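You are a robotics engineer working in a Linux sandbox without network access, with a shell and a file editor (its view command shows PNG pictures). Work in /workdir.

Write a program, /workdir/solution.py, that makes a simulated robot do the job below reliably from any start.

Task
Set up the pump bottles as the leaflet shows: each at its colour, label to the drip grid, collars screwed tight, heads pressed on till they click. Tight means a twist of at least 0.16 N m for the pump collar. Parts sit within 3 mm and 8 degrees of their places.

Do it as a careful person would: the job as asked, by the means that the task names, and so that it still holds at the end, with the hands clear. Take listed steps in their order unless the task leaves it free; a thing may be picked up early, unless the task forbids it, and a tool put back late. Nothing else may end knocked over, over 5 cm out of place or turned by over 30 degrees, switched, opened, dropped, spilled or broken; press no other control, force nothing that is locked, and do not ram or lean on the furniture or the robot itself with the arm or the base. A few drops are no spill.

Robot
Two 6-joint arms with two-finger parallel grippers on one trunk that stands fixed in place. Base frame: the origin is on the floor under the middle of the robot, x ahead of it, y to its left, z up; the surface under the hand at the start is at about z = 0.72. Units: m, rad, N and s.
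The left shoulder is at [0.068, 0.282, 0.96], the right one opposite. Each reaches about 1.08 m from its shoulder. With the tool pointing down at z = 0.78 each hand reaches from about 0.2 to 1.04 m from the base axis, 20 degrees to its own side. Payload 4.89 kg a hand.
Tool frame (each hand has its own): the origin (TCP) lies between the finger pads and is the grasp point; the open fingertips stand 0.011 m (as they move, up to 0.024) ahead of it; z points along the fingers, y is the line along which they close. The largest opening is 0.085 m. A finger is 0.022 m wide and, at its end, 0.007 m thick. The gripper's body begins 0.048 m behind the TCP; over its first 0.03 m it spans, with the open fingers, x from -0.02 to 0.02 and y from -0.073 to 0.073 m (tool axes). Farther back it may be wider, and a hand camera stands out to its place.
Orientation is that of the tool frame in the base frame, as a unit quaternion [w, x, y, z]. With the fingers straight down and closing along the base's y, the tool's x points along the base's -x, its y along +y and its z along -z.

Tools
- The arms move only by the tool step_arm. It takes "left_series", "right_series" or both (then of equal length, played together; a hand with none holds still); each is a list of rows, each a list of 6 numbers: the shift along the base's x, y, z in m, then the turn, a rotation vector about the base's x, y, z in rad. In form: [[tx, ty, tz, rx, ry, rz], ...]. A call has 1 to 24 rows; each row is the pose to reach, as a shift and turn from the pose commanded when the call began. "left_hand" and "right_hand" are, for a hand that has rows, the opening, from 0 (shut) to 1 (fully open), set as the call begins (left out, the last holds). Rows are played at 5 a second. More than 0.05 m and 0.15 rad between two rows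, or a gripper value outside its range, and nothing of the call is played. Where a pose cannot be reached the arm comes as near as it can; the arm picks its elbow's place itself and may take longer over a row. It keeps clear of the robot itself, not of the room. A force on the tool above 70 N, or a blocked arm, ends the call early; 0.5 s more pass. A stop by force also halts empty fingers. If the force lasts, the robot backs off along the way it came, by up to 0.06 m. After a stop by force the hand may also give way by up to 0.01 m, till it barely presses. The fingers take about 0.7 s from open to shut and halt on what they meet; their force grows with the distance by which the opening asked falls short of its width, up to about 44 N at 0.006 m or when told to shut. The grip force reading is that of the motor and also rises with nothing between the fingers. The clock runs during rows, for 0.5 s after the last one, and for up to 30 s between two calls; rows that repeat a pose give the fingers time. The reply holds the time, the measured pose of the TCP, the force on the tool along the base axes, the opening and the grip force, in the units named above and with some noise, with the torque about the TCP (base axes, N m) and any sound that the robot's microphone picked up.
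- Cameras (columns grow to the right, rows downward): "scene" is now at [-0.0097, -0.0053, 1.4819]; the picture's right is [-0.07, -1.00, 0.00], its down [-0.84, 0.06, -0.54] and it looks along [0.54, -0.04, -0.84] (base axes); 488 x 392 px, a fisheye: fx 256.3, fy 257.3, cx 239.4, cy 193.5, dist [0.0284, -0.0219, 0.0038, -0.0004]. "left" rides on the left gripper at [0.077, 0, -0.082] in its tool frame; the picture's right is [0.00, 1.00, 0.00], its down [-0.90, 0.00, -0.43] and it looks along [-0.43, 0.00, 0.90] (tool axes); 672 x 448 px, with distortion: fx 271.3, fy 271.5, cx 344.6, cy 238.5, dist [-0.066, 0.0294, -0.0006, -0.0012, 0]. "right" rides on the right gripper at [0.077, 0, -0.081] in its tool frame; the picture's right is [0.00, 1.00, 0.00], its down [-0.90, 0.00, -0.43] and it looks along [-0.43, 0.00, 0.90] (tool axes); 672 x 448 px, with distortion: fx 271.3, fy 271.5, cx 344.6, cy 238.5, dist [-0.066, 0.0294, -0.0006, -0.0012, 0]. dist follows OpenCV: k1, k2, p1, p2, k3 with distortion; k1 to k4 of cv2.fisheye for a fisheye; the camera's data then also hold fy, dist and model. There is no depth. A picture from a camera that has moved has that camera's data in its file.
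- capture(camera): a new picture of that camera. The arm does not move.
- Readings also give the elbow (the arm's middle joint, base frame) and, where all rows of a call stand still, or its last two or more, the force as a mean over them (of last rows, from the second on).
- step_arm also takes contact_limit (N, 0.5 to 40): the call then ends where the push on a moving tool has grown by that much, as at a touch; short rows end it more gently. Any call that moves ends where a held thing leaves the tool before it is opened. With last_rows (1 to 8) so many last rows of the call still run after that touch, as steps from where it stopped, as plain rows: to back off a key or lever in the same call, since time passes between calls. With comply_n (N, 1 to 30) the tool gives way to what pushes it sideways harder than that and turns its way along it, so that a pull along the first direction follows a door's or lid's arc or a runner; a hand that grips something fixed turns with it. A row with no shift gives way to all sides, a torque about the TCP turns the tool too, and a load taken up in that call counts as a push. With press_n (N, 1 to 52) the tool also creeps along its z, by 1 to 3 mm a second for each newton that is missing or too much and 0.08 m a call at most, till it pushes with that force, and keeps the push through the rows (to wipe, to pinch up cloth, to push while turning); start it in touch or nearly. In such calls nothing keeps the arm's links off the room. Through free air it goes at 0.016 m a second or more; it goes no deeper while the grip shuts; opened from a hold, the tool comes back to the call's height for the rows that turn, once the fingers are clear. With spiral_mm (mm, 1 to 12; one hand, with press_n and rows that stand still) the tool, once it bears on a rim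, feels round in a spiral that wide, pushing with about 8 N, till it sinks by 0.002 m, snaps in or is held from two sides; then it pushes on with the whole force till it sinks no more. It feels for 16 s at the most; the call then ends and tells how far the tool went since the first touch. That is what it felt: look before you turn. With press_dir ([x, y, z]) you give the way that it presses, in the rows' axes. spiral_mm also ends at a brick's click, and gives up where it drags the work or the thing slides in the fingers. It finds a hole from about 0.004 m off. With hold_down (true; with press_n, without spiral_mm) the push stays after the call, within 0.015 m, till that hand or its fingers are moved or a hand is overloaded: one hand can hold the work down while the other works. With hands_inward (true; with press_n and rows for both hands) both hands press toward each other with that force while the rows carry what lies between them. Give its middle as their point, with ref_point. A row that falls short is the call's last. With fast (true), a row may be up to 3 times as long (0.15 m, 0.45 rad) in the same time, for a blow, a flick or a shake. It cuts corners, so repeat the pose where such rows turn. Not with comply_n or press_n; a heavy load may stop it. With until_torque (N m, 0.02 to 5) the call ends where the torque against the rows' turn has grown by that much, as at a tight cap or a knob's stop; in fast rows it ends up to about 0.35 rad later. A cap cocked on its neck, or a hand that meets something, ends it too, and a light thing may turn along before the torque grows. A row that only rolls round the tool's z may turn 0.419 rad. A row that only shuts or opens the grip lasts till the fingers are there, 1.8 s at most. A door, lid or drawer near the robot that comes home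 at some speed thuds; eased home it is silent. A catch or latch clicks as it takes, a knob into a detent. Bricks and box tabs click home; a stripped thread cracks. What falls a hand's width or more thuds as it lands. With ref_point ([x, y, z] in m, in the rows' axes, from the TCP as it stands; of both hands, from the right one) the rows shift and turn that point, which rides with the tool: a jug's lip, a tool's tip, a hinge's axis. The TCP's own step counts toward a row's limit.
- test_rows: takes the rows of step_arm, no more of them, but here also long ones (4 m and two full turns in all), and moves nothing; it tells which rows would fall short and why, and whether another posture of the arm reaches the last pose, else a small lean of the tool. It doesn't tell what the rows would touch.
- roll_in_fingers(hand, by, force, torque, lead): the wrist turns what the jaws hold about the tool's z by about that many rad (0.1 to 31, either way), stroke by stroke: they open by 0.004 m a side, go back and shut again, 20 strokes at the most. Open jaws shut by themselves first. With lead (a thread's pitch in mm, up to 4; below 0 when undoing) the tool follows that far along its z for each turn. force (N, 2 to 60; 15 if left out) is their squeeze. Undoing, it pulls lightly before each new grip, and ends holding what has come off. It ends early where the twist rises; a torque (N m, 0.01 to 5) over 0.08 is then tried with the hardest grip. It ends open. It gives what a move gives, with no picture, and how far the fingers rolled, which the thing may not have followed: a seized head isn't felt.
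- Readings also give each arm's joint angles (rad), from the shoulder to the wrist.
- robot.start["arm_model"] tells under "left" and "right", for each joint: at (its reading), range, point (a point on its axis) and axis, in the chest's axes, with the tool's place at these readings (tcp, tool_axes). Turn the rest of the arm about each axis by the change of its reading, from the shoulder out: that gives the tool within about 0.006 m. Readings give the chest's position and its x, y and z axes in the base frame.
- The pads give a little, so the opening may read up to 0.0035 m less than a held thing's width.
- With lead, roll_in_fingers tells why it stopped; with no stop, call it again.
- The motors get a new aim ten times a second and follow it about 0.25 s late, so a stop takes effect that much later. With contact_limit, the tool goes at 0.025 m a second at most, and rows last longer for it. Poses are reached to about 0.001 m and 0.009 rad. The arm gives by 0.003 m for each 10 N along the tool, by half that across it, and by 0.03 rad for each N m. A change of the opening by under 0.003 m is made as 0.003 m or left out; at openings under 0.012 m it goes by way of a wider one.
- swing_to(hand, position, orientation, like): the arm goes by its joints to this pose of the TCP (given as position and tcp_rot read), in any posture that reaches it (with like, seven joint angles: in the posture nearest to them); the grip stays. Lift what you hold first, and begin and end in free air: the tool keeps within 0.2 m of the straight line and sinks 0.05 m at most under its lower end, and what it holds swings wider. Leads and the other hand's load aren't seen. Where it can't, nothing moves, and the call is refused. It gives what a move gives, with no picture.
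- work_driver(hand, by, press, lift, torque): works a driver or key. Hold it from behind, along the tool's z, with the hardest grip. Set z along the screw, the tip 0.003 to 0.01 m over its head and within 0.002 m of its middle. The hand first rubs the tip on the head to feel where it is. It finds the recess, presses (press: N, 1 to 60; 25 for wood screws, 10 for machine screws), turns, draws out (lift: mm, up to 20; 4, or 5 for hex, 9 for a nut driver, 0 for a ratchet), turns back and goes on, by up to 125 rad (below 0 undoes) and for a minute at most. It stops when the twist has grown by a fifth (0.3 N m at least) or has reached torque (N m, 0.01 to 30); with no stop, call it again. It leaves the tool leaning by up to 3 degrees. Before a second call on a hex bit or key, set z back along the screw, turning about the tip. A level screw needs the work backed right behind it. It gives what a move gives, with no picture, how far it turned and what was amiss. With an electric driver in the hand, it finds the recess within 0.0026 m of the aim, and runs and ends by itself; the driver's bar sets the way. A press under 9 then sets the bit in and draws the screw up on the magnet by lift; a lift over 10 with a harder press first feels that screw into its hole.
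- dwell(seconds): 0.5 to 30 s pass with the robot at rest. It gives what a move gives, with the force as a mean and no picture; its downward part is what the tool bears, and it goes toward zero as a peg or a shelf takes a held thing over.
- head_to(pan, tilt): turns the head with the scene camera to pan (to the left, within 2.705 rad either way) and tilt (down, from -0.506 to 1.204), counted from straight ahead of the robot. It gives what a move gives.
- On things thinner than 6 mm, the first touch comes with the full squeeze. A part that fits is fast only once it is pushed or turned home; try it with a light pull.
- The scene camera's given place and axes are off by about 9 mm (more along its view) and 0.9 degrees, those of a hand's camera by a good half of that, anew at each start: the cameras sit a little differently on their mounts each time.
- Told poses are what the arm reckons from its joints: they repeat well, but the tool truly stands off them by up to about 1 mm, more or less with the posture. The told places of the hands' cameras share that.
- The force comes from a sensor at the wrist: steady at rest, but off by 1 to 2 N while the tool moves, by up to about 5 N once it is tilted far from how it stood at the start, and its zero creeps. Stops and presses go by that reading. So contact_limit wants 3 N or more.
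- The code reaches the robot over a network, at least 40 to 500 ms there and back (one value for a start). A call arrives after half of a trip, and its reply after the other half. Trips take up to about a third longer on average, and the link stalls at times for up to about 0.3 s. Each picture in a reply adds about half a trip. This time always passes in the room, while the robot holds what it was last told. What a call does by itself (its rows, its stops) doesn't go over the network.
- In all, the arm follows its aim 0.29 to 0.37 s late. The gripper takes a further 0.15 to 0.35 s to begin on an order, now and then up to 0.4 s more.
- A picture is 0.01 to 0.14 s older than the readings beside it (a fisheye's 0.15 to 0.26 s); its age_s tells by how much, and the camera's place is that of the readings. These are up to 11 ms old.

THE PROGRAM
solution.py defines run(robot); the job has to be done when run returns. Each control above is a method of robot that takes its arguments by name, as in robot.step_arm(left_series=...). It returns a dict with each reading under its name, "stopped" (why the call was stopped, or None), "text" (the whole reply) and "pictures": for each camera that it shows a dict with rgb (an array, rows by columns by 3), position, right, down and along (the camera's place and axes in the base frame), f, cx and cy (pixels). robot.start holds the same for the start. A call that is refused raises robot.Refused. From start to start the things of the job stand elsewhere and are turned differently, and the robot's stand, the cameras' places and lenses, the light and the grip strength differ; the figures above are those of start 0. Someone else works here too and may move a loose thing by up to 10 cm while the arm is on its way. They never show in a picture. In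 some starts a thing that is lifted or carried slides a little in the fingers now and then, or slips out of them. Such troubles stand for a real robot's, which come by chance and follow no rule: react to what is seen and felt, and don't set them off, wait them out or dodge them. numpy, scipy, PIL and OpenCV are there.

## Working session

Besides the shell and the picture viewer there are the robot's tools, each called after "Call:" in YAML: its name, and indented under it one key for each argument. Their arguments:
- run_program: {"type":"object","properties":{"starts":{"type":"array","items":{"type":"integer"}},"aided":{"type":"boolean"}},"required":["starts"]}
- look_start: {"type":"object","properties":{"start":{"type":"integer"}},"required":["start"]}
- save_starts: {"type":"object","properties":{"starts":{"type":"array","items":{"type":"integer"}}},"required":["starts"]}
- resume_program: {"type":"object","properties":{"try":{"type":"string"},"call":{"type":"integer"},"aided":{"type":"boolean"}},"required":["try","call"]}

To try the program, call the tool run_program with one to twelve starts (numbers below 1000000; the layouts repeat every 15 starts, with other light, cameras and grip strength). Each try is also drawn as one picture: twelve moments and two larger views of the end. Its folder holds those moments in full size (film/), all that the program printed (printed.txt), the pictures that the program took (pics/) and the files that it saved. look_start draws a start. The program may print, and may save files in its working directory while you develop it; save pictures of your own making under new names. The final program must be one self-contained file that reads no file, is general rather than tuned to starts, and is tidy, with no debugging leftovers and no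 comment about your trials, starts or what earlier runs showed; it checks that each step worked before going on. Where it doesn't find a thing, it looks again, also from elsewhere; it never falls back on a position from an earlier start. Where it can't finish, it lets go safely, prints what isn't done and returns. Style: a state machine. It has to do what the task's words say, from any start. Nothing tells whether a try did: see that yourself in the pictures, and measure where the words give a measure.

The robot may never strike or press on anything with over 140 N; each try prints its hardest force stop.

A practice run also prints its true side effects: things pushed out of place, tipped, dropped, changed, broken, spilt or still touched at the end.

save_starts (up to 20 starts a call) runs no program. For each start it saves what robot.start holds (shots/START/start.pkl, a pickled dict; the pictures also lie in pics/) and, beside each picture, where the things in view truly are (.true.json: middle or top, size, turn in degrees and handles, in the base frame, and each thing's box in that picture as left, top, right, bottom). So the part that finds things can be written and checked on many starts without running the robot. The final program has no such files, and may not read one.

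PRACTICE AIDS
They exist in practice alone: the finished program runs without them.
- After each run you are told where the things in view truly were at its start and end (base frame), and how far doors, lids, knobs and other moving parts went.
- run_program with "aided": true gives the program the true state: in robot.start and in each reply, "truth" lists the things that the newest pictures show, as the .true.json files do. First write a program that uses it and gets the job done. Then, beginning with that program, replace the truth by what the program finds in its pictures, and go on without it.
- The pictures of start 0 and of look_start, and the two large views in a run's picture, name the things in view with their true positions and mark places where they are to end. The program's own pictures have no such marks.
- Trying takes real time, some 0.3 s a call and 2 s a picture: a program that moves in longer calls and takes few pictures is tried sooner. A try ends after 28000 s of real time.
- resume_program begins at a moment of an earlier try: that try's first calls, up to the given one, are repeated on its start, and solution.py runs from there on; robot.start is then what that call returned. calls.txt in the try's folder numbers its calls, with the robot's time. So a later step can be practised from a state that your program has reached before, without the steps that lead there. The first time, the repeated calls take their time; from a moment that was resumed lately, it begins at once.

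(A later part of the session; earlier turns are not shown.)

Call:
run_program:
  starts: [1,4,6,3,8,9,10,11,12,14]

```text
start 1: the program ran to its end; ended at 1023 s after 462 calls; force stops 0; side effects: none; picture: runs/019_start1/film.png
truly, at the start (base frame, m): bamboo bottle stand middle [0.684, 0.075, 0.74], turned -117.0 degrees; teal bottle middle [0.966, 0.251, 0.781], turned -134.0 degrees; pump insert middle [0.603, -0.136, 0.786], turned -135.0 degrees; orange bottle middle [0.916, 0.199, 0.781], turned -134.0 degrees; pump insert middle [0.557, -0.182, 0.786], turned -135.0 degrees; purple bottle middle [1.016, 0.304, 0.781], turned -134.0 degrees; pump insert middle [0.511, -0.228, 0.786], turned -135.0 degrees; drip grid middle [0.905, 0.334, 0.731], turned 44.0 degrees; pump collar middle [0.542, -0.071, 0.732], turned -135.0 degrees; pump head middle [0.485, -0.014, 0.733], turned -135.0 degrees; pump collar middle [0.494, -0.119, 0.732], turned -135.0 degrees; pump head middle [0.437, -0.062, 0.733], turned -135.0 degrees; pump collar middle [0.445, -0.167, 0.732], turned -135.0 degrees; pump head middle [0.389, -0.111, 0.733], turned -135.0 degrees; pump parts tray middle [0.497, -0.122, 0.766], turned -135.0 degrees; empty bottle tray middle [0.922, 0.293, 0.728], turned -134.0 degrees
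truly, at the end (base frame, m): bamboo bottle stand middle [0.684, 0.075, 0.74], turned -118.0 degrees; teal bottle middle [0.747, 0.126, 0.789], turned -118.0 degrees; pump insert middle [0.748, 0.126, 0.819], turned -133.0 degrees; orange bottle middle [0.712, 0.06, 0.789], turned -118.0 degrees; pump insert middle [0.713, 0.06, 0.819], turned -119.0 degrees; purple bottle middle [0.679, -0.006, 0.789], turned -117.0 degrees; pump insert middle [0.679, -0.007, 0.819], turned -106.0 degrees; drip grid middle [0.646, 0.095, 0.739], turned 62.0 degrees; pump collar middle [0.747, 0.126, 0.842], turned -139.0 degrees; pump head middle [0.739, 0.131, 0.876], turned -118.0 degrees; pump collar middle [0.712, 0.06, 0.842], turned -126.0 degrees; pump head middle [0.704, 0.064, 0.877], turned -117.0 degrees; pump collar middle [0.679, -0.006, 0.842], turned -119.0 degrees; pump head middle [0.67, -0.003, 0.876], turned -117.0 degrees; pump parts tray middle [0.497, -0.122, 0.766], turned -135.0 degrees; pump bottle leaflet middle [0.954, -0.131, 0.853], turned -128.0 degrees
Interrupted in GRASP: stopped in row 3 (left hand): the held thing left the tool; the commanded pose is now the measured one
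The pump bottles are set up.

start 4: the program ran to its end; ended at 928 s after 447 calls; force stops 0; side effects: none; picture: runs/019_start4/film.png
truly, at the start (base frame, m): bamboo bottle stand middle [0.706, 0.196, 0.74], turned -118.0 degrees; teal bottle middle [0.953, 0.365, 0.781], turned -130.0 degrees; pump insert middle [0.565, -0.035, 0.786], turned -137.0 degrees; orange bottle middle [0.907, 0.309, 0.781], turned -130.0 degrees; pump insert middle [0.517, -0.079, 0.786], turned -137.0 degrees; purple bottle middle [1.0, 0.42, 0.781], turned -130.0 degrees; pump insert middle [0.47, -0.123, 0.786], turned -137.0 degrees; drip grid middle [0.862, 0.442, 0.731], turned -130.0 degrees; pump collar middle [0.506, 0.034, 0.732], turned -137.0 degrees; pump head middle [0.452, 0.092, 0.733], turned -137.0 degrees; pump collar middle [0.456, -0.013, 0.732], turned -137.0 degrees; pump head middle [0.402, 0.046, 0.733], turned -137.0 degrees; pump collar middle [0.406, -0.059, 0.732], turned -137.0 degrees; pump head middle [0.352, 0.0, 0.733], turned -137.0 degrees; pump bottle leaflet middle [0.868, -0.035, 0.853], turned -139.0 degrees; pump parts tray middle [0.46, -0.016, 0.766], turned -137.0 degrees
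truly, at the end (base frame, m): bamboo bottle stand middle [0.706, 0.196, 0.74], turned -118.0 degrees; teal bottle middle [0.77, 0.246, 0.789], turned -118.0 degrees; pump insert middle [0.735, 0.18, 0.819], turned -137.0 degrees; orange bottle middle [0.735, 0.18, 0.789], turned -118.0 degrees; pump insert middle [0.77, 0.246, 0.819], turned -136.0 degrees; purple bottle middle [0.7, 0.115, 0.789], turned -118.0 degrees; pump insert middle [0.7, 0.115, 0.819], turned -122.0 degrees; drip grid middle [0.669, 0.216, 0.739], turned -118.0 degrees; pump collar middle [0.735, 0.18, 0.842], turned -142.0 degrees; pump head middle [0.726, 0.185, 0.876], turned -118.0 degrees; pump collar middle [0.77, 0.246, 0.842], turned -143.0 degrees; pump head middle [0.761, 0.251, 0.877], turned -118.0 degrees; pump collar middle [0.7, 0.115, 0.842], turned -128.0 degrees; pump head middle [0.691, 0.119, 0.876], turned -118.0 degrees; pump bottle leaflet middle [0.868, -0.035, 0.853], turned -139.0 degrees; pump parts tray middle [0.46, -0.016, 0.766], turned -137.0 degrees
The pump bottles are set up.

start 6: the program ran to its end; ended at 174 s after 67 calls; force stops 0; side effects: none; picture: runs/019_start6/film.png
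truly, at the start (base frame, m): bamboo bottle stand middle [0.724, 0.122, 0.74], turned -122.0 degrees; teal bottle middle [0.976, 0.267, 0.781], turned -138.0 degrees; pump insert middle [0.6, -0.131, 0.786], turned -133.0 degrees; orange bottle middle [0.921, 0.219, 0.781], turned -138.0 degrees; pump insert middle [0.556, -0.179, 0.786], turned -133.0 degrees; purple bottle middle [1.03, 0.316, 0.781], turned -138.0 degrees; pump insert middle [0.512, -0.227, 0.786], turned -133.0 degrees; drip grid middle [0.896, 0.357, 0.731], turned -138.0 degrees; pump collar middle [0.536, -0.068, 0.732], turned -133.0 degrees; pump head middle [0.477, -0.014, 0.733], turned -133.0 degrees; pump collar middle [0.49, -0.118, 0.732], turned -133.0 degrees; pump head middle [0.431, -0.064, 0.733], turned -133.0 degrees; pump collar middle [0.444, -0.168, 0.732], turned -133.0 degrees; pump head middle [0.385, -0.115, 0.733], turned -133.0 degrees; pump parts tray middle [0.493, -0.122, 0.766], turned -133.0 degrees; empty bottle tray middle [0.936, 0.312, 0.728], turned -138.0 degrees
truly, at the end (base frame, m): bamboo bottle stand middle [0.724, 0.122, 0.74], turned -122.0 degrees; teal bottle middle [0.976, 0.267, 0.781], turned -138.0 degrees; pump insert middle [0.6, -0.131, 0.786], turned -133.0 degrees; orange bottle middle [0.921, 0.219, 0.781], turned -138.0 degrees; pump insert middle [0.556, -0.179, 0.786], turned -133.0 degrees; purple bottle middle [1.03, 0.316, 0.781], turned -138.0 degrees; pump insert middle [0.512, -0.227, 0.786], turned -133.0 degrees; drip grid middle [0.85, 0.309, 0.739], turned -134.0 degrees; pump collar middle [0.536, -0.068, 0.732], turned -133.0 degrees; pump head middle [0.477, -0.014, 0.733], turned -133.0 degrees; pump collar middle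 [0.49, -0.118, 0.732], turned -133.0 degrees; pump head middle [0.431, -0.064, 0.733], turned -133.0 degrees; pump collar middle [0.444, -0.168, 0.732], turned -133.0 degrees; pump head middle [0.385, -0.115, 0.733], turned -133.0 degrees; empty bottle tray middle [0.936, 0.312, 0.728], turned -138.0 degrees
Interrupted in CARRY: stopped in row 7 (left hand): the held thing left the tool; the commanded pose is now the measured one
Not done: drip grid in its frame; teal bottle at its tab; orange bottle at its tab; purple bottle at its tab; insert in the teal bottle; insert in the orange bottle; insert in the purple bottle; collar tight on the teal bottle; collar tight on the orange bottle; collar tight on the purple bottle; head clicked onto the teal bottle; head clicked onto the orange bottle; head clicked onto the purple bottle

start 3: the program ran to its end; ended at 960 s after 425 calls; force stops 0; side effects: none; picture: runs/019_start3/film.png
truly, at the start (base frame, m): bamboo bottle stand middle [0.767, 0.151, 0.74], turned -136.0 degrees; teal bottle middle [1.069, 0.352, 0.781], turned -134.0 degrees; pump insert middle [0.674, -0.062, 0.786], turned -132.0 degrees; orange bottle middle [1.018, 0.3, 0.781], turned -134.0 degrees; pump insert middle [0.631, -0.11, 0.786], turned -132.0 degrees; purple bottle middle [1.119, 0.405, 0.781], turned -134.0 degrees; pump insert middle [0.588, -0.159, 0.786], turned -132.0 degrees; drip grid middle [0.983, 0.436, 0.731], turned -134.0 degrees; pump collar middle [0.609, 0.001, 0.732], turned -132.0 degrees; pump head middle [0.55, 0.053, 0.733], turned -132.0 degrees; pump collar middle [0.565, -0.029, 0.732], turned -21.0 degrees; pump head middle [0.504, 0.003, 0.733], turned -132.0 degrees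; pump collar middle [0.519, -0.101, 0.732], turned -132.0 degrees; pump head middle [0.459, -0.048, 0.733], turned -132.0 degrees; pump parts tray middle [0.568, -0.054, 0.766], turned -132.0 degrees
truly, at the end (base frame, m): bamboo bottle stand middle [0.767, 0.151, 0.74], turned -136.0 degrees; teal bottle middle [0.843, 0.18, 0.789], turned -137.0 degrees; pump insert middle [0.79, 0.128, 0.819], turned -151.0 degrees; orange bottle middle [0.79, 0.128, 0.789], turned -136.0 degrees; pump insert middle [0.844, 0.18, 0.819], turned -150.0 degrees; purple bottle middle [0.735, 0.075, 0.789], turned -136.0 degrees; pump insert middle [0.736, 0.075, 0.819], turned -134.0 degrees; drip grid middle [0.737, 0.182, 0.739], turned -136.0 degrees; pump collar middle [0.79, 0.128, 0.842], turned -155.0 degrees; pump head middle [0.783, 0.135, 0.877], turned -136.0 degrees; pump collar middle [0.843, 0.18, 0.842], turned -60.0 degrees; pump head middle [0.837, 0.187, 0.877], turned -136.0 degrees; pump collar middle [0.735, 0.075, 0.842], turned -140.0 degrees; pump head middle [0.729, 0.082, 0.876], turned -136.0 degrees; pump parts tray middle [0.567, -0.054, 0.766], turned -132.0 degrees; pump bottle leaflet middle [1.042, -0.012, 0.853], turned -127.0 degrees
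The pump bottles are set up.

start 8: the program ran to its end; ended at 954 s after 428 calls; force stops 0; side effects: none; picture: runs/019_start8/film.png
truly, at the start (base frame, m): bamboo bottle stand middle [0.669, 0.125, 0.74], turned -101.0 degrees; teal bottle middle [0.995, 0.269, 0.781], turned -129.0 degrees; pump insert middle [0.6, -0.138, 0.786], turned -137.0 degrees; orange bottle middle [0.949, 0.212, 0.781], turned -129.0 degrees; pump insert middle [0.552, -0.182, 0.786], turned -137.0 degrees; purple bottle middle [1.04, 0.326, 0.781], turned -129.0 degrees; pump insert middle [0.504, -0.227, 0.786], turned -137.0 degrees; drip grid middle [0.901, 0.344, 0.731], turned -129.0 degrees; pump collar middle [0.541, -0.07, 0.732], turned -137.0 degrees; pump head middle [0.486, -0.012, 0.733], turned -137.0 degrees; pump collar middle [0.514, -0.129, 0.732], turned -79.0 degrees; pump head middle [0.437, -0.058, 0.733], turned -137.0 degrees; pump collar middle [0.441, -0.163, 0.732], turned -137.0 degrees; pump head middle [0.387, -0.104, 0.733], turned -137.0 degrees; pump parts tray middle [0.494, -0.12, 0.766], turned -137.0 degrees; pump bottle leaflet middle [0.954, -0.081, 0.853], turned -131.0 degrees
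truly, at the end (base frame, m): bamboo bottle stand middle [0.669, 0.125, 0.74], turned -101.0 degrees; teal bottle middle [0.715, 0.192, 0.789], turned -101.0 degrees; pump insert middle [0.716, 0.192, 0.819], turned -119.0 degrees; orange bottle middle [0.7, 0.118, 0.789], turned -101.0 degrees; pump insert middle [0.7, 0.118, 0.819], turned -103.0 degrees; purple bottle middle [0.685, 0.045, 0.789], turned -101.0 degrees; pump insert middle [0.686, 0.045, 0.819], turned -93.0 degrees; drip grid middle [0.627, 0.134, 0.739], turned -102.0 degrees; pump collar middle [0.715, 0.192, 0.842], turned -124.0 degrees; pump head middle [0.706, 0.194, 0.876], turned -102.0 degrees; pump collar middle [0.685, 0.045, 0.842], turned -52.0 degrees; pump head middle [0.691, 0.12, 0.876], turned -102.0 degrees; pump collar middle [0.7, 0.118, 0.842], turned -111.0 degrees; pump head middle [0.676, 0.047, 0.876], turned -102.0 degrees; pump bottle leaflet middle [0.954, -0.081, 0.853], turned -131.0 degrees; pump parts tray middle [0.494, -0.12, 0.766], turned -137.0 degrees
The pump bottles are set up.

start 9: the program ran to its end; ended at 983 s after 424 calls; force stops 0; side effects: none; picture: runs/019_start9/film.png
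truly, at the start (base frame, m): bamboo bottle stand middle [0.733, 0.03, 0.74], turned -141.0 degrees; teal bottle middle [1.032, 0.231, 0.781], turned -138.0 degrees; pump insert middle [0.639, -0.172, 0.786], turned -135.0 degrees; orange bottle middle [0.978, 0.183, 0.781], turned -138.0 degrees; pump insert middle [0.593, -0.218, 0.786], turned -135.0 degrees; purple bottle middle [1.086, 0.28, 0.781], turned -138.0 degrees; pump insert middle [0.547, -0.264, 0.786], turned -135.0 degrees; drip grid middle [0.952, 0.321, 0.731], turned -138.0 degrees; pump collar middle [0.577, -0.106, 0.732], turned -135.0 degrees; pump head middle [0.521, -0.05, 0.733], turned -135.0 degrees; pump collar middle [0.529, -0.154, 0.732], turned -135.0 degrees; pump head middle [0.473, -0.098, 0.733], turned -135.0 degrees; pump collar middle [0.481, -0.202, 0.732], turned -135.0 degrees; pump head middle [0.425, -0.146, 0.733], turned -135.0 degrees; pump parts tray middle [0.532, -0.158, 0.766], turned -135.0 degrees; pump bottle leaflet middle [0.994, -0.132, 0.853], turned -140.0 degrees
truly, at the end (base frame, m): bamboo bottle stand middle [0.733, 0.03, 0.74], turned -141.0 degrees; teal bottle middle [0.812, 0.052, 0.789], turned -141.0 degrees; pump insert middle [0.812, 0.052, 0.819], turned -154.0 degrees; orange bottle middle [0.753, 0.005, 0.789], turned -141.0 degrees; pump insert middle [0.753, 0.005, 0.819], turned -140.0 degrees; purple bottle middle [0.695, -0.042, 0.789], turned -141.0 degrees; pump insert middle [0.695, -0.043, 0.819], turned -142.0 degrees; drip grid middle [0.706, 0.063, 0.739], turned -141.0 degrees; pump collar middle [0.812, 0.052, 0.842], turned -138.0 degrees; pump head middle [0.805, 0.06, 0.877], turned -141.0 degrees; pump collar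 middle [0.753, 0.005, 0.842], turned -145.0 degrees; pump head middle [0.747, 0.013, 0.876], turned -141.0 degrees; pump collar middle [0.695, -0.042, 0.842], turned -148.0 degrees; pump head middle [0.689, -0.035, 0.876], turned -141.0 degrees; pump parts tray middle [0.532, -0.158, 0.766], turned -135.0 degrees; pump bottle leaflet middle [0.994, -0.132, 0.853], turned -140.0 degrees
The pump bottles are set up.

start 10: the program ran to its end; ended at 1019 s after 456 calls; force stops 0; side effects: none; picture: runs/019_start10/film.png
truly, at the start (base frame, m): bamboo bottle stand middle [0.733, 0.206, 0.74], turned -124.0 degrees; teal bottle middle [0.948, 0.366, 0.781], turned -136.0 degrees; pump insert middle [0.569, -0.032, 0.786], turned -136.0 degrees; orange bottle middle [0.896, 0.316, 0.781], turned -136.0 degrees; pump insert middle [0.523, -0.078, 0.786], turned -136.0 degrees; purple bottle middle [1.001, 0.416, 0.781], turned -136.0 degrees; pump insert middle [0.476, -0.123, 0.786], turned -136.0 degrees; drip grid middle [0.855, 0.434, 0.731], turned -147.0 degrees; pump collar middle [0.509, 0.034, 0.732], turned -136.0 degrees; pump head middle [0.453, 0.091, 0.733], turned -136.0 degrees; pump collar middle [0.46, -0.013, 0.732], turned -136.0 degrees; pump head middle [0.404, 0.044, 0.733], turned -136.0 degrees; pump collar middle [0.411, -0.061, 0.732], turned -136.0 degrees; pump head middle [0.356, -0.004, 0.733], turned -136.0 degrees; pump parts tray middle [0.463, -0.017, 0.766], turned -136.0 degrees; pump bottle leaflet middle [0.923, -0.018, 0.853], turned -127.0 degrees
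truly, at the end (base frame, m): bamboo bottle stand middle [0.733, 0.206, 0.74], turned -124.0 degrees; teal bottle middle [0.802, 0.25, 0.789], turned -125.0 degrees; pump insert middle [0.76, 0.189, 0.819], turned -134.0 degrees; orange bottle middle [0.76, 0.189, 0.789], turned -124.0 degrees; pump insert middle [0.803, 0.25, 0.819], turned -138.0 degrees; purple bottle middle [0.718, 0.126, 0.789], turned -124.0 degrees; pump insert middle [0.718, 0.126, 0.819], turned -125.0 degrees; drip grid middle [0.698, 0.23, 0.739], turned -124.0 degrees; pump collar middle [0.76, 0.189, 0.842], turned -146.0 degrees; pump head middle [0.752, 0.194, 0.877], turned -124.0 degrees; pump collar middle [0.802, 0.25, 0.842], turned -137.0 degrees; pump head middle [0.795, 0.256, 0.877], turned -124.0 degrees; pump collar middle [0.718, 0.126, 0.842], turned -131.0 degrees; pump head middle [0.71, 0.131, 0.876], turned -124.0 degrees; pump bottle leaflet middle [0.923, -0.018, 0.853], turned -127.0 degrees; tile sponge middle [1.068, -0.134, 0.997]
The pump bottles are set up.

start 11: the program ran to its end; ended at 1023 s after 463 calls; force stops 0; side effects: none; picture: runs/019_start11/film.png
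truly, at the start (base frame, m): bamboo bottle stand middle [0.776, 0.131, 0.74], turned -151.0 degrees; teal bottle middle [1.063, 0.285, 0.781], turned -124.0 degrees; pump insert middle [0.668, -0.127, 0.786], turned -130.0 degrees; orange bottle middle [1.023, 0.224, 0.781], turned -124.0 degrees; pump insert middle [0.625, -0.177, 0.786], turned -130.0 degrees; purple bottle middle [1.103, 0.345, 0.781], turned -124.0 degrees; pump insert middle [0.583, -0.226, 0.786], turned -130.0 degrees; drip grid middle [0.963, 0.351, 0.731], turned -124.0 degrees; pump collar middle [0.601, -0.066, 0.732], turned -130.0 degrees; pump head middle [0.54, -0.015, 0.733], turned -130.0 degrees; pump collar middle [0.557, -0.118, 0.732], turned -130.0 degrees; pump head middle [0.496, -0.067, 0.733], turned -130.0 degrees; pump collar middle [0.513, -0.17, 0.732], turned -130.0 degrees; pump head middle [0.452, -0.118, 0.733], turned -130.0 degrees; pump parts tray middle [0.561, -0.121, 0.766], turned -130.0 degrees; empty bottle tray middle [1.013, 0.318, 0.728], turned -124.0 degrees
truly, at the end (base frame, m): bamboo bottle stand middle [0.776, 0.131, 0.74], turned -151.0 degrees; teal bottle middle [0.858, 0.139, 0.789], turned -151.0 degrees; pump insert middle [0.859, 0.139, 0.819], turned -163.0 degrees; orange bottle middle [0.792, 0.103, 0.789], turned -151.0 degrees; pump insert middle [0.793, 0.103, 0.819], turned -162.0 degrees; purple bottle middle [0.726, 0.067, 0.789], turned -151.0 degrees; pump insert middle [0.727, 0.067, 0.819], turned -149.0 degrees; drip grid middle [0.756, 0.169, 0.739], turned -151.0 degrees; pump collar middle [0.858, 0.139, 0.842], turned -168.0 degrees; pump head middle [0.854, 0.147, 0.876], turned -151.0 degrees; pump collar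 middle [0.792, 0.103, 0.842], turned -169.0 degrees; pump head middle [0.788, 0.111, 0.876], turned -151.0 degrees; pump collar middle [0.726, 0.067, 0.842], turned -156.0 degrees; pump head middle [0.722, 0.075, 0.877], turned -151.0 degrees; pump parts tray middle [0.561, -0.121, 0.766], turned -130.0 degrees; pump bottle leaflet middle [0.997, -0.128, 0.853], turned -135.0 degrees
The pump bottles are set up.

start 12: the program ran to its end; ended at 1038 s after 430 calls; force stops 0; side effects: none; picture: runs/019_start12/film.png
truly, at the start (base frame, m): bamboo bottle stand middle [0.777, 0.053, 0.74], turned -144.0 degrees; teal bottle middle [0.999, 0.215, 0.781], turned -137.0 degrees; pump insert middle [0.639, -0.172, 0.786], turned -135.0 degrees; orange bottle middle [0.946, 0.166, 0.781], turned -137.0 degrees; pump insert middle [0.593, -0.218, 0.786], turned -135.0 degrees; purple bottle middle [1.053, 0.264, 0.781], turned -137.0 degrees; pump insert middle [0.547, -0.264, 0.786], turned -135.0 degrees; drip grid middle [0.918, 0.303, 0.731], turned -137.0 degrees; pump collar middle [0.577, -0.106, 0.732], turned -135.0 degrees; pump head middle [0.521, -0.05, 0.733], turned -135.0 degrees; pump collar middle [0.529, -0.154, 0.732], turned -135.0 degrees; pump head middle [0.473, -0.098, 0.733], turned -135.0 degrees; pump collar middle [0.481, -0.202, 0.732], turned -135.0 degrees; pump head middle [0.425, -0.146, 0.733], turned -135.0 degrees; pump parts tray middle [0.532, -0.158, 0.766], turned -135.0 degrees
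truly, at the end (base frame, m): bamboo bottle stand middle [0.777, 0.053, 0.74], turned -144.0 degrees; teal bottle middle [0.858, 0.07, 0.789], turned -144.0 degrees; pump insert middle [0.858, 0.07, 0.819], turned -161.0 degrees; orange bottle middle [0.796, 0.026, 0.789], turned -144.0 degrees; pump insert middle [0.797, 0.026, 0.819], turned -147.0 degrees; purple bottle middle [0.736, -0.017, 0.789], turned -144.0 degrees; pump insert middle [0.736, -0.018, 0.819], turned -147.0 degrees; drip grid middle [0.753, 0.087, 0.739], turned -144.0 degrees; pump collar middle [0.858, 0.07, 0.842], turned -166.0 degrees; pump head middle [0.852, 0.078, 0.877], turned -144.0 degrees; pump collar middle [0.796, 0.026, 0.842], turned -152.0 degrees; pump head middle [0.791, 0.034, 0.876], turned -145.0 degrees; pump collar middle [0.736, -0.017, 0.842], turned -152.0 degrees; pump head middle [0.73, -0.01, 0.876], turned -144.0 degrees; pump bottle leaflet middle [1.001, -0.141, 0.853], turned -140.0 degrees; pump parts tray middle [0.532, -0.158, 0.766], turned -135.0 degrees
The pump bottles are set up.

start 14: the program ran to its end; ended at 1260 s after 524 calls; force stops 0; side effects: none; picture: runs/019_start14/film.png
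truly, at the start (base frame, m): bamboo bottle stand middle [0.71, 0.143, 0.74], turned -101.0 degrees; teal bottle middle [0.989, 0.324, 0.781], turned -138.0 degrees; pump insert middle [0.568, -0.101, 0.786], turned -135.0 degrees; orange bottle middle [0.935, 0.275, 0.781], turned -138.0 degrees; pump insert middle [0.522, -0.147, 0.786], turned -135.0 degrees; purple bottle middle [1.044, 0.372, 0.781], turned -138.0 degrees; pump insert middle [0.476, -0.193, 0.786], turned -135.0 degrees; drip grid middle [0.91, 0.414, 0.731], turned -138.0 degrees; pump collar middle [0.506, -0.035, 0.732], turned -135.0 degrees; pump head middle [0.45, 0.021, 0.733], turned -135.0 degrees; pump collar middle [0.476, -0.115, 0.732], turned 90.0 degrees; pump head middle [0.402, -0.027, 0.733], turned -135.0 degrees; pump collar middle [0.41, -0.132, 0.732], turned -135.0 degrees; pump head middle [0.354, -0.075, 0.733], turned -135.0 degrees; pump parts tray middle [0.462, -0.087, 0.766], turned -135.0 degrees; pump bottle leaflet middle [0.895, -0.114, 0.853], turned -132.0 degrees
truly, at the end (base frame, m): bamboo bottle stand middle [0.71, 0.143, 0.74], turned -101.0 degrees; teal bottle middle [0.757, 0.21, 0.789], turned -101.0 degrees; pump insert middle [0.757, 0.21, 0.819], turned -113.0 degrees; orange bottle middle [0.742, 0.136, 0.789], turned -101.0 degrees; pump insert middle [0.741, 0.136, 0.819], turned -102.0 degrees; purple bottle middle [0.728, 0.063, 0.789], turned -101.0 degrees; pump insert middle [0.728, 0.063, 0.819], turned -91.0 degrees; drip grid middle [0.669, 0.15, 0.739], turned -101.0 degrees; pump collar middle [0.757, 0.21, 0.842], turned -123.0 degrees; pump head middle [0.747, 0.212, 0.876], turned -101.0 degrees; pump collar middle [0.728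, 0.063, 0.842], turned 115.0 degrees; pump head middle [0.732, 0.138, 0.877], turned -100.0 degrees; pump collar middle [0.742, 0.136, 0.842], turned -95.0 degrees; pump head middle [0.718, 0.065, 0.876], turned -101.0 degrees; pump bottle leaflet middle [0.895, -0.114, 0.853], turned -132.0 degrees; tile sponge middle [1.068, -0.205, 0.997]
The pump bottles are set up.
```

```bash
cd /workdir; cut -c1-220 runs/019_start6/trace.txt | sed -n '/^CHOOSE/,$p' | head -120; ls runs/019_start6/pics | head -50
```

```text
CHOOSE 1 
APPROACH 1 drip grid in its frame
    plan 0.1s [895.4 356.4 724.7] y-138.4 l0.0 heading 42 tilt 0 stretch 0.728
  #22 t82 r16 o=45  [895.6 357.1 895.1] j0.64 F [0.3, -0.3, 0.0] Tz 0.01 o45.1 
  #23 look
    find GRID 0.7s [895.8 356.8 724.7] y-138.4 l0.0 n302 s0.97
GRASP 1 drip grid in its frame
  #24 t89 r18  conta=5 [896.9 356.4 771.7] j0.65 F [-0.1, -0.1, 0.8] Tz 0.02 o45.1 
  #25 look
    fit GRID d [-0.1 -0.  -0.1] [ 0.  0. -0.] n 302 s 0.97
    fit GRID d [-0.  -0.  -0.1] [ 0.  0. -0.] n 604 s 0.97
  #26 t92 r7  conta=5 [895.9 356.6 753.8] j0.65 F [0.2, 0.5, 0.5] Tz 0.02 o45.1 
  #27 t94 r1 o=0  [895.9 356.5 754. ] j0.65 F [0.3, 0.2, 0.1] Tz 0.02 o35.9 
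  #28 t96 r3   [895.6 356.4 783.6] j0.65 F [0.2, 0.0, -0.5] Tz -0.01 o35.9 
CARRY 1 drip grid in its frame
  #29 t98 r14   [803.2 263.  900.3] j0.88 F [0.1, 0.5, -0.5] Tz -0.01 o24.8 heard: thud stopped in row 7 : the held thing left the tool; the commanded pose is now the measured one
RECOVER 1 drip grid in its frame
  #30 t100 r5   [802.7 262.7 940.1] j0.88 F [-0.5, 0.7, -0.5] Tz 0.00 o0.0 
LOOK_AROUND 1 drip grid in its frame
  #31 t104 r16 o=85  [792.9 270.9 943. ] j-0.62 F [0.5, 0.4, -0.1] Tz 0.00 o85.3 
  #32 look
  #33 t108 r14 o=85  [791.7 256.5 942.5] j0.61 F [0.9, 0.9, 0.0] Tz 0.00 o85.3 
  #34 look
    fit STAND+0 d [-0.1 -0.3 -0.1] [0. 0. 0.] n 373 s 0.86
    find GRID 1.8s [847.4 301.5 724.1] y47.6 l0.0 n610 s0.57
CHOOSE 2 drip grid in its frame
APPROACH 2 drip grid in its frame
    plan 0.0s [847.4 301.5 724.1] y-132.4 l0.0 heading 48 tilt 0 stretch 0.686
  #35 t114 r7 o=45  [847.8 301.6 892.9] j0.81 F [0.2, 0.2, 0.5] Tz 0.01 o45.1 
  #36 look
    find GRID 0.9s [858.1 317.8 724. ] y45.3 l0.0 n308 s0.69
APPROACH 3 drip grid in its frame
    plan 0.0s [858.1 317.8 724. ] y-134.7 l0.0 heading 45 tilt 0 stretch 0.694
  #37 t117 r5 o=45  [858.7 317.7 893.9] j0.75 F [0.0, 0.3, 0.3] Tz 0.00 o45.1 
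  #38 look
    find GRID 0.8s [857.5 317.3 724.2] y-134.5 l0.0 n302 s0.72
GRASP 2 drip grid in its frame
  #39 t124 r18  conta=5 [858.3 317.  771.6] j0.75 F [0.4, 0.8, 0.5] Tz 0.01 o45.1 
  #40 look
    fit GRID d [ 0.3 -1.2 -1.3] [ 0.   0.  -0.3] n 302 s 0.46
    fit GRID d [-0.2 -0.2  0.9] [0.  0.  0.2] n 604 s 0.47
  #41 t126 r4   [858.4 317.  811.1] j0.75 F [0.3, 0.4, -0.2] Tz -0.01 o45.1 
APPROACH 4 drip grid in its frame
    plan 0.0s [857.5 317.3 724.2] y-134.5 l0.0 heading 45 tilt 0 stretch 0.694
  #42 t128 r7 o=45  [857.8 317.4 893.1] j0.76 F [0.5, 0.4, 0.0] Tz -0.01 o45.1 
  #43 look
    find GRID 0.8s [844.7 304.1 724.2] y-134.6 l0.0 n302 s0.69
APPROACH 5 drip grid in its frame
    plan 0.0s [844.7 304.1 724.2] y-134.6 l0.0 heading 45 tilt 0 stretch 0.683
  #44 t131 r5 o=45  [845.4 303.8 893.7] j0.77 F [0.3, 0.6, 0.6] Tz 0.00 o45.1 
  #45 look
    find GRID 0.9s [858.2 317.7 724. ] y45.4 l0.0 n308 s0.69
APPROACH 6 drip grid in its frame
    plan 0.0s [858.2 317.7 724. ] y-134.6 l0.0 heading 45 tilt 0 stretch 0.694
  #46 t135 r5 o=45  [858.  317.6 893.5] j0.75 F [0.5, -0.2, 0.7] Tz 0.00 o45.1 
  #47 look
    find GRID 0.9s [844.7 304.  724.2] y45.5 l0.0 n302 s0.67
APPROACH 7 drip grid in its frame
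    plan 0.0s [844.7 304.  724.2] y-134.5 l0.0 heading 46 tilt 0 stretch 0.683
  #48 t138 r5 o=45  [845.4 303.8 893.2] j0.78 F [0.3, 1.0, 0.2] Tz -0.01 o45.1 
  #49 look
    find GRID 0.7s [851.5 310.8 724.3] y-134.5 l0.0 n302 s0.70
APPROACH 8 drip grid in its frame
    plan 0.0s [851.5 310.8 724.3] y-134.5 l0.0 heading 45 tilt 0 stretch 0.689
  #50 t141 r5 o=45  [851.4 310.5 893.3] j0.76 F [-0.2, 0.0, 0.5] Tz -0.01 o45.1 
  #51 look
    find GRID 0.5s [851.5 310.8 724.4] y-134.6 l0.0 n302 s0.68
GRASP 3 drip grid in its frame
  #52 t148 r18  conta=5 [852.  310.9 771.8] j0.76 F [0.2, 0.4, 1.0] Tz 0.01 o45.1 
  #53 look
    fit GRID d [ 0.2 -0.9 -1.5] [ 0.   0.  -0.2] n 302 s 0.48
    fit GRID d [ 0.4 -0.1 -2.3] [ 0.   0.  -0.2] n 604 s 0.51
  #54 t150 r4   [852.3 311.1 811.4] j0.76 F [0.6, 0.4, 0.0] Tz 0.00 o45.1 
APPROACH 9 drip grid in its frame
    plan 0.0s [851.5 310.8 724.4] y-134.6 l0.0 heading 45 tilt 0 stretch 0.689
  #55 t152 r7 o=45  [851.7 310.8 892.7] j0.76 F [-0.2, 0.3, -0.4] Tz 0.00 o45.1 
  #56 look
    find GRID 0.8s [864.6 324.4 724.3] y-134.6 l0.0 n308 s0.68
APPROACH 10 drip grid in its frame
    plan 0.0s [864.6 324.4 724.3] y-134.6 l0.0 heading 45 tilt 0 stretch 0.700
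  #57 t155 r5 o=45  [864.8 324.3 893.2] j0.75 F [0.3, 0.2, 0.7] Tz 0.01 o45.1 
  #58 look
    find GRID 0.6s [857.5 316.8 724.2] y-134.6 l0.0 n302 s0.69
APPROACH 11 drip grid in its frame
    plan 0.0s [857.5 316.8 724.2] y-134.6 l0.0 heading 45 tilt 0 stretch 0.694
  #59 t158 r5 o=45  [857.5 317.1 893.4] j0.75 F [0.3, 0.9, 0.6] Tz 0.00 o45.1 
  #60 look
    find GRID 0.7s [851.4 310.8 724.2] y-134.6 l0.0 n302 s0.65
APPROACH 12 drip grid in its frame
    plan 0.0s [851.4 310.8 724.2] y-134.6 l0.0 heading 45 tilt 0 stretch 0.689
  #61 t161 r5 o=45  [851.4 310.8 893.4] j0.76 F [0.4, 1.0, 0.2] Tz 0.01 o45.1 
  #62 look
    find GRID 0.5s [851.2 310.6 724.3] y-134.5 l0.0 n302 s0.71
GRASP 4 drip grid in its frame
  #63 t168 r18  conta=5 [851.5 310.4 771.4] j0.76 F [0.0, 0.1, 0.6] Tz 0.00 o45.1 
  #64 look
    fit GRID d [ 0.1 -1.3 -0.3] [ 0.   0.  -0.3] n 302 s 0.50
    fit GRID d [ 0.2 -0.5 -0.8] [ 0.   0.  -0.1] n 604 s 0.47
  #65 t170 r4   [851.6 311.2 811.3] j0.76 F [0.6, 0.3, 0.1] Tz -0.01 o45.1 
GIVE_UP 0 drip grid in its frame
  #66 t171 r1 o=45  [851.6 311.1 811.2] j0.76 F [0.6, 0.4, 0.4] Tz -0.01 o45.1 
  #67 t174 r10   [ 851.1  311.1 1080.1] j0.76 F [0.1, 0.4, 0.1] Tz 0.00 o45.1 
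000_left.json
000_left.png
000_right.json
000_right.png
000_scene.json
000_scene.png
004_left.json
004_left.png
006_left.json
006_left.png
009_left.json
009_left.png
011_left.json
011_left.png
014_left.json
014_left.png
016_left.json
016_left.png
019_left.json
019_left.png
021_left.json
021_left.png
024_left.json
024_left.png
026_left.json
026_left.png
029_left.json
029_left.png
032_left.json
032_left.png
041_left.json
041_left.png
043_left.json
043_left.png
046_left.json
046_left.png
048_left.json
048_left.png
051_left.json
051_left.png
054_left.json
054_left.png
057_left.json
057_left.png
059_left.json
059_left.png
061_left.json
061_left.png
064_left.json
064_left.png
```

View /workdir/runs/019_start6/film.png

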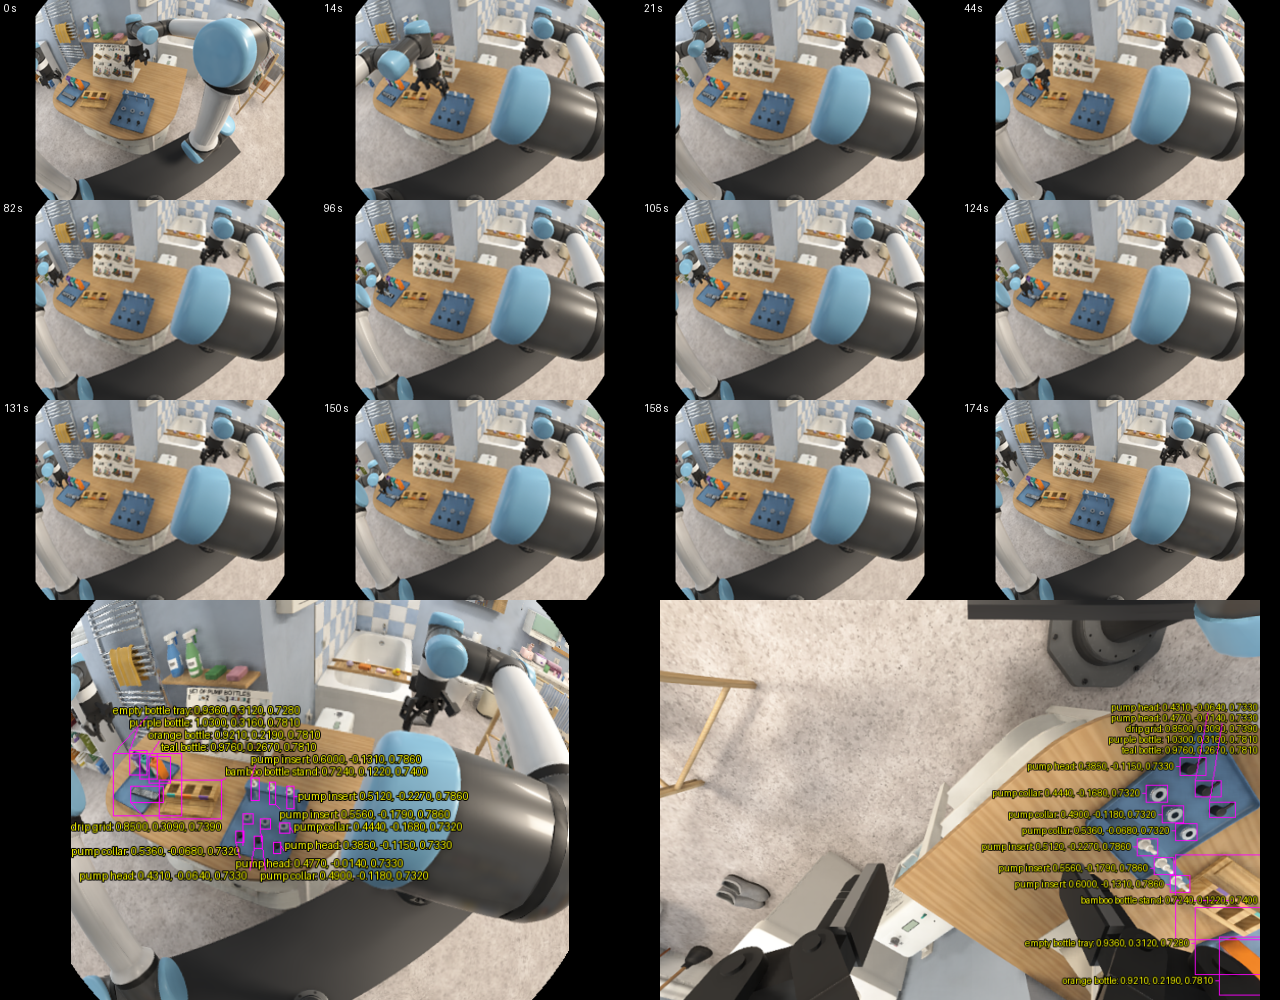

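```bash
cd /workdir && for s in 1 3 4 8 9 10 11 12 14; do echo "== $s"; grep "^[A-Z_]* [2-9]\|^LOOK\|^RECOV\|^GIVE\|^ALIGN\|^PRESS" runs/019_start$s/trace.txt | tr '\n' ';' | cut -c1-900; echo; done; grep -l "left the tool" runs/*/trace.txt; for f in $(grep -l "left the tool" runs/*/trace.txt); do echo $f; grep -B3 "left the tool" $f | cut -c1-200; done
```

```text
== 1
RECOVER 1 orange bottle at its tab;LOOK_AROUND 1 orange bottle at its tab;CHOOSE 2 orange bottle at its tab;APPROACH 2 orange bottle at its tab;GRASP 2 orange bottle at its tab;VERIFY 2 collar tight on the teal bottle;VERIFY 2 collar tight on the orange bottle;VERIFY 2 collar tight on the purple bottle;PRESS 1 head clicked onto the teal bottle;VERIFY 2 head clicked onto the teal bottle;PRESS 1 head clicked onto the purple bottle;VERIFY 2 head clicked onto the purple bottle;

== 3
VERIFY 2 collar tight on the teal bottle;VERIFY 2 collar tight on the orange bottle;VERIFY 2 collar tight on the purple bottle;PRESS 1 head clicked onto the orange bottle;VERIFY 2 head clicked onto the orange bottle;APPROACH 2 head clicked onto the purple bottle;APPROACH 3 head clicked onto the purple bottle;GRASP 2 head clicked onto the purple bottle;PRESS 1 head clicked onto the purple bottle;VERIFY 2 head clicked onto the purple bottle;

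== 4
VERIFY 2 collar tight on the teal bottle;VERIFY 2 collar tight on the orange bottle;VERIFY 2 collar tight on the purple bottle;PRESS 1 head clicked onto the orange bottle;VERIFY 2 head clicked onto the orange bottle;PRESS 1 head clicked onto the purple bottle;VERIFY 2 head clicked onto the purple bottle;

== 8
VERIFY 2 collar tight on the teal bottle;VERIFY 2 collar tight on the orange bottle;VERIFY 2 collar tight on the purple bottle;PRESS 1 head clicked onto the teal bottle;VERIFY 2 head clicked onto the teal bottle;PRESS 1 head clicked onto the orange bottle;VERIFY 2 head clicked onto the orange bottle;PRESS 1 head clicked onto the purple bottle;VERIFY 2 head clicked onto the purple bottle;

== 9
APPROACH 2 collar tight on the teal bottle;APPROACH 3 collar tight on the teal bottle;GRASP 2 collar tight on the teal bottle;VERIFY 2 collar tight on the teal bottle;VERIFY 2 collar tight on the orange bottle;VERIFY 2 collar tight on the purple bottle;PRESS 1 head clicked onto the orange bottle;VERIFY 2 head clicked onto the orange bottle;PRESS 1 head clicked onto the purple bottle;VERIFY 2 head clicked onto the purple bottle;

== 10
APPROACH 2 drip grid in its frame;APPROACH 3 drip grid in its frame;GRASP 2 drip grid in its frame;VERIFY 2 collar tight on the teal bottle;VERIFY 2 collar tight on the orange bottle;VERIFY 2 collar tight on the purple bottle;PRESS 1 head clicked onto the teal bottle;VERIFY 2 head clicked onto the teal bottle;PRESS 1 head clicked onto the purple bottle;VERIFY 2 head clicked onto the purple bottle;

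== 11
VERIFY 2 collar tight on the teal bottle;VERIFY 2 collar tight on the orange bottle;VERIFY 2 collar tight on the purple bottle;PRESS 1 head clicked onto the teal bottle;VERIFY 2 head clicked onto the teal bottle;PRESS 1 head clicked onto the orange bottle;VERIFY 2 head clicked onto the orange bottle;PRESS 1 head clicked onto the purple bottle;VERIFY 2 head clicked onto the purple bottle;

== 12
VERIFY 2 collar tight on the teal bottle;VERIFY 2 collar tight on the orange bottle;VERIFY 2 collar tight on the purple bottle;PRESS 1 head clicked onto the teal bottle;VERIFY 2 head clicked onto the teal bottle;PRESS 1 head clicked onto the orange bottle;VERIFY 2 head clicked onto the orange bottle;PRESS 1 head clicked onto the purple bottle;VERIFY 2 head clicked onto the purple bottle;

== 14
SEAT 2 drip grid in its frame;SEAT 2 teal bottle at its tab;SEAT 3 teal bottle at its tab;SEAT 4 teal bottle at its tab;SEAT 5 teal bottle at its tab;SEAT 6 teal bottle at its tab;SEAT 7 teal bottle at its tab;SEAT 8 teal bottle at its tab;SEAT 9 teal bottle at its tab;VERIFY 2 collar tight on the teal bottle;VERIFY 2 collar tight on the orange bottle;VERIFY 2 collar tight on the purple bottle;PRESS 1 head clicked onto the teal bottle;VERIFY 2 head clicked onto the teal bottle;APPROACH 2 head clicked onto the purple bottle;APPROACH 3 head clicked onto the purple bottle;GRASP 2 head clicked onto the purple bottle;PRESS 1 head clicked onto the purple bottle;VERIFY 2 head clicked onto the purple bottle;

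runs/019_start1/trace.txt
runs/019_start6/trace.txt
runs/019_start1/trace.txt
    fit BOTTLE d [-0.2  0.   0. ] [0. 0. 0.] n 490 s 0.88
  #43 t128 r10  conta=5 [910.4 199.  850. ] j0.04 F [-0.8, 0.9, -1.0] Tz -0.01 o33.5 
  #44 t130 r1 o=0  [910.3 199.  850.3] j0.04 F [-0.6, 0.9, 0.0] Tz 0.01 o23.6 
  #45 t132 r3   [910.2 198.8 880.4] j0.04 F [-0.9, 0.7, -1.4] Tz -0.02 o0.0 stopped in row 3 : the held thing left the tool; the commanded pose is now the measured one
runs/019_start6/trace.txt
  #27 t94 r1 o=0  [895.9 356.5 754. ] j0.65 F [0.3, 0.2, 0.1] Tz 0.02 o35.9 
  #28 t96 r3   [895.6 356.4 783.6] j0.65 F [0.2, 0.0, -0.5] Tz -0.01 o35.9 
CARRY 1 drip grid in its frame
  #29 t98 r14   [803.2 263.  900.3] j0.88 F [0.1, 0.5, -0.5] Tz -0.01 o24.8 heard: thud stopped in row 7 : the held thing left the tool; the commanded pose is now the measured one
```

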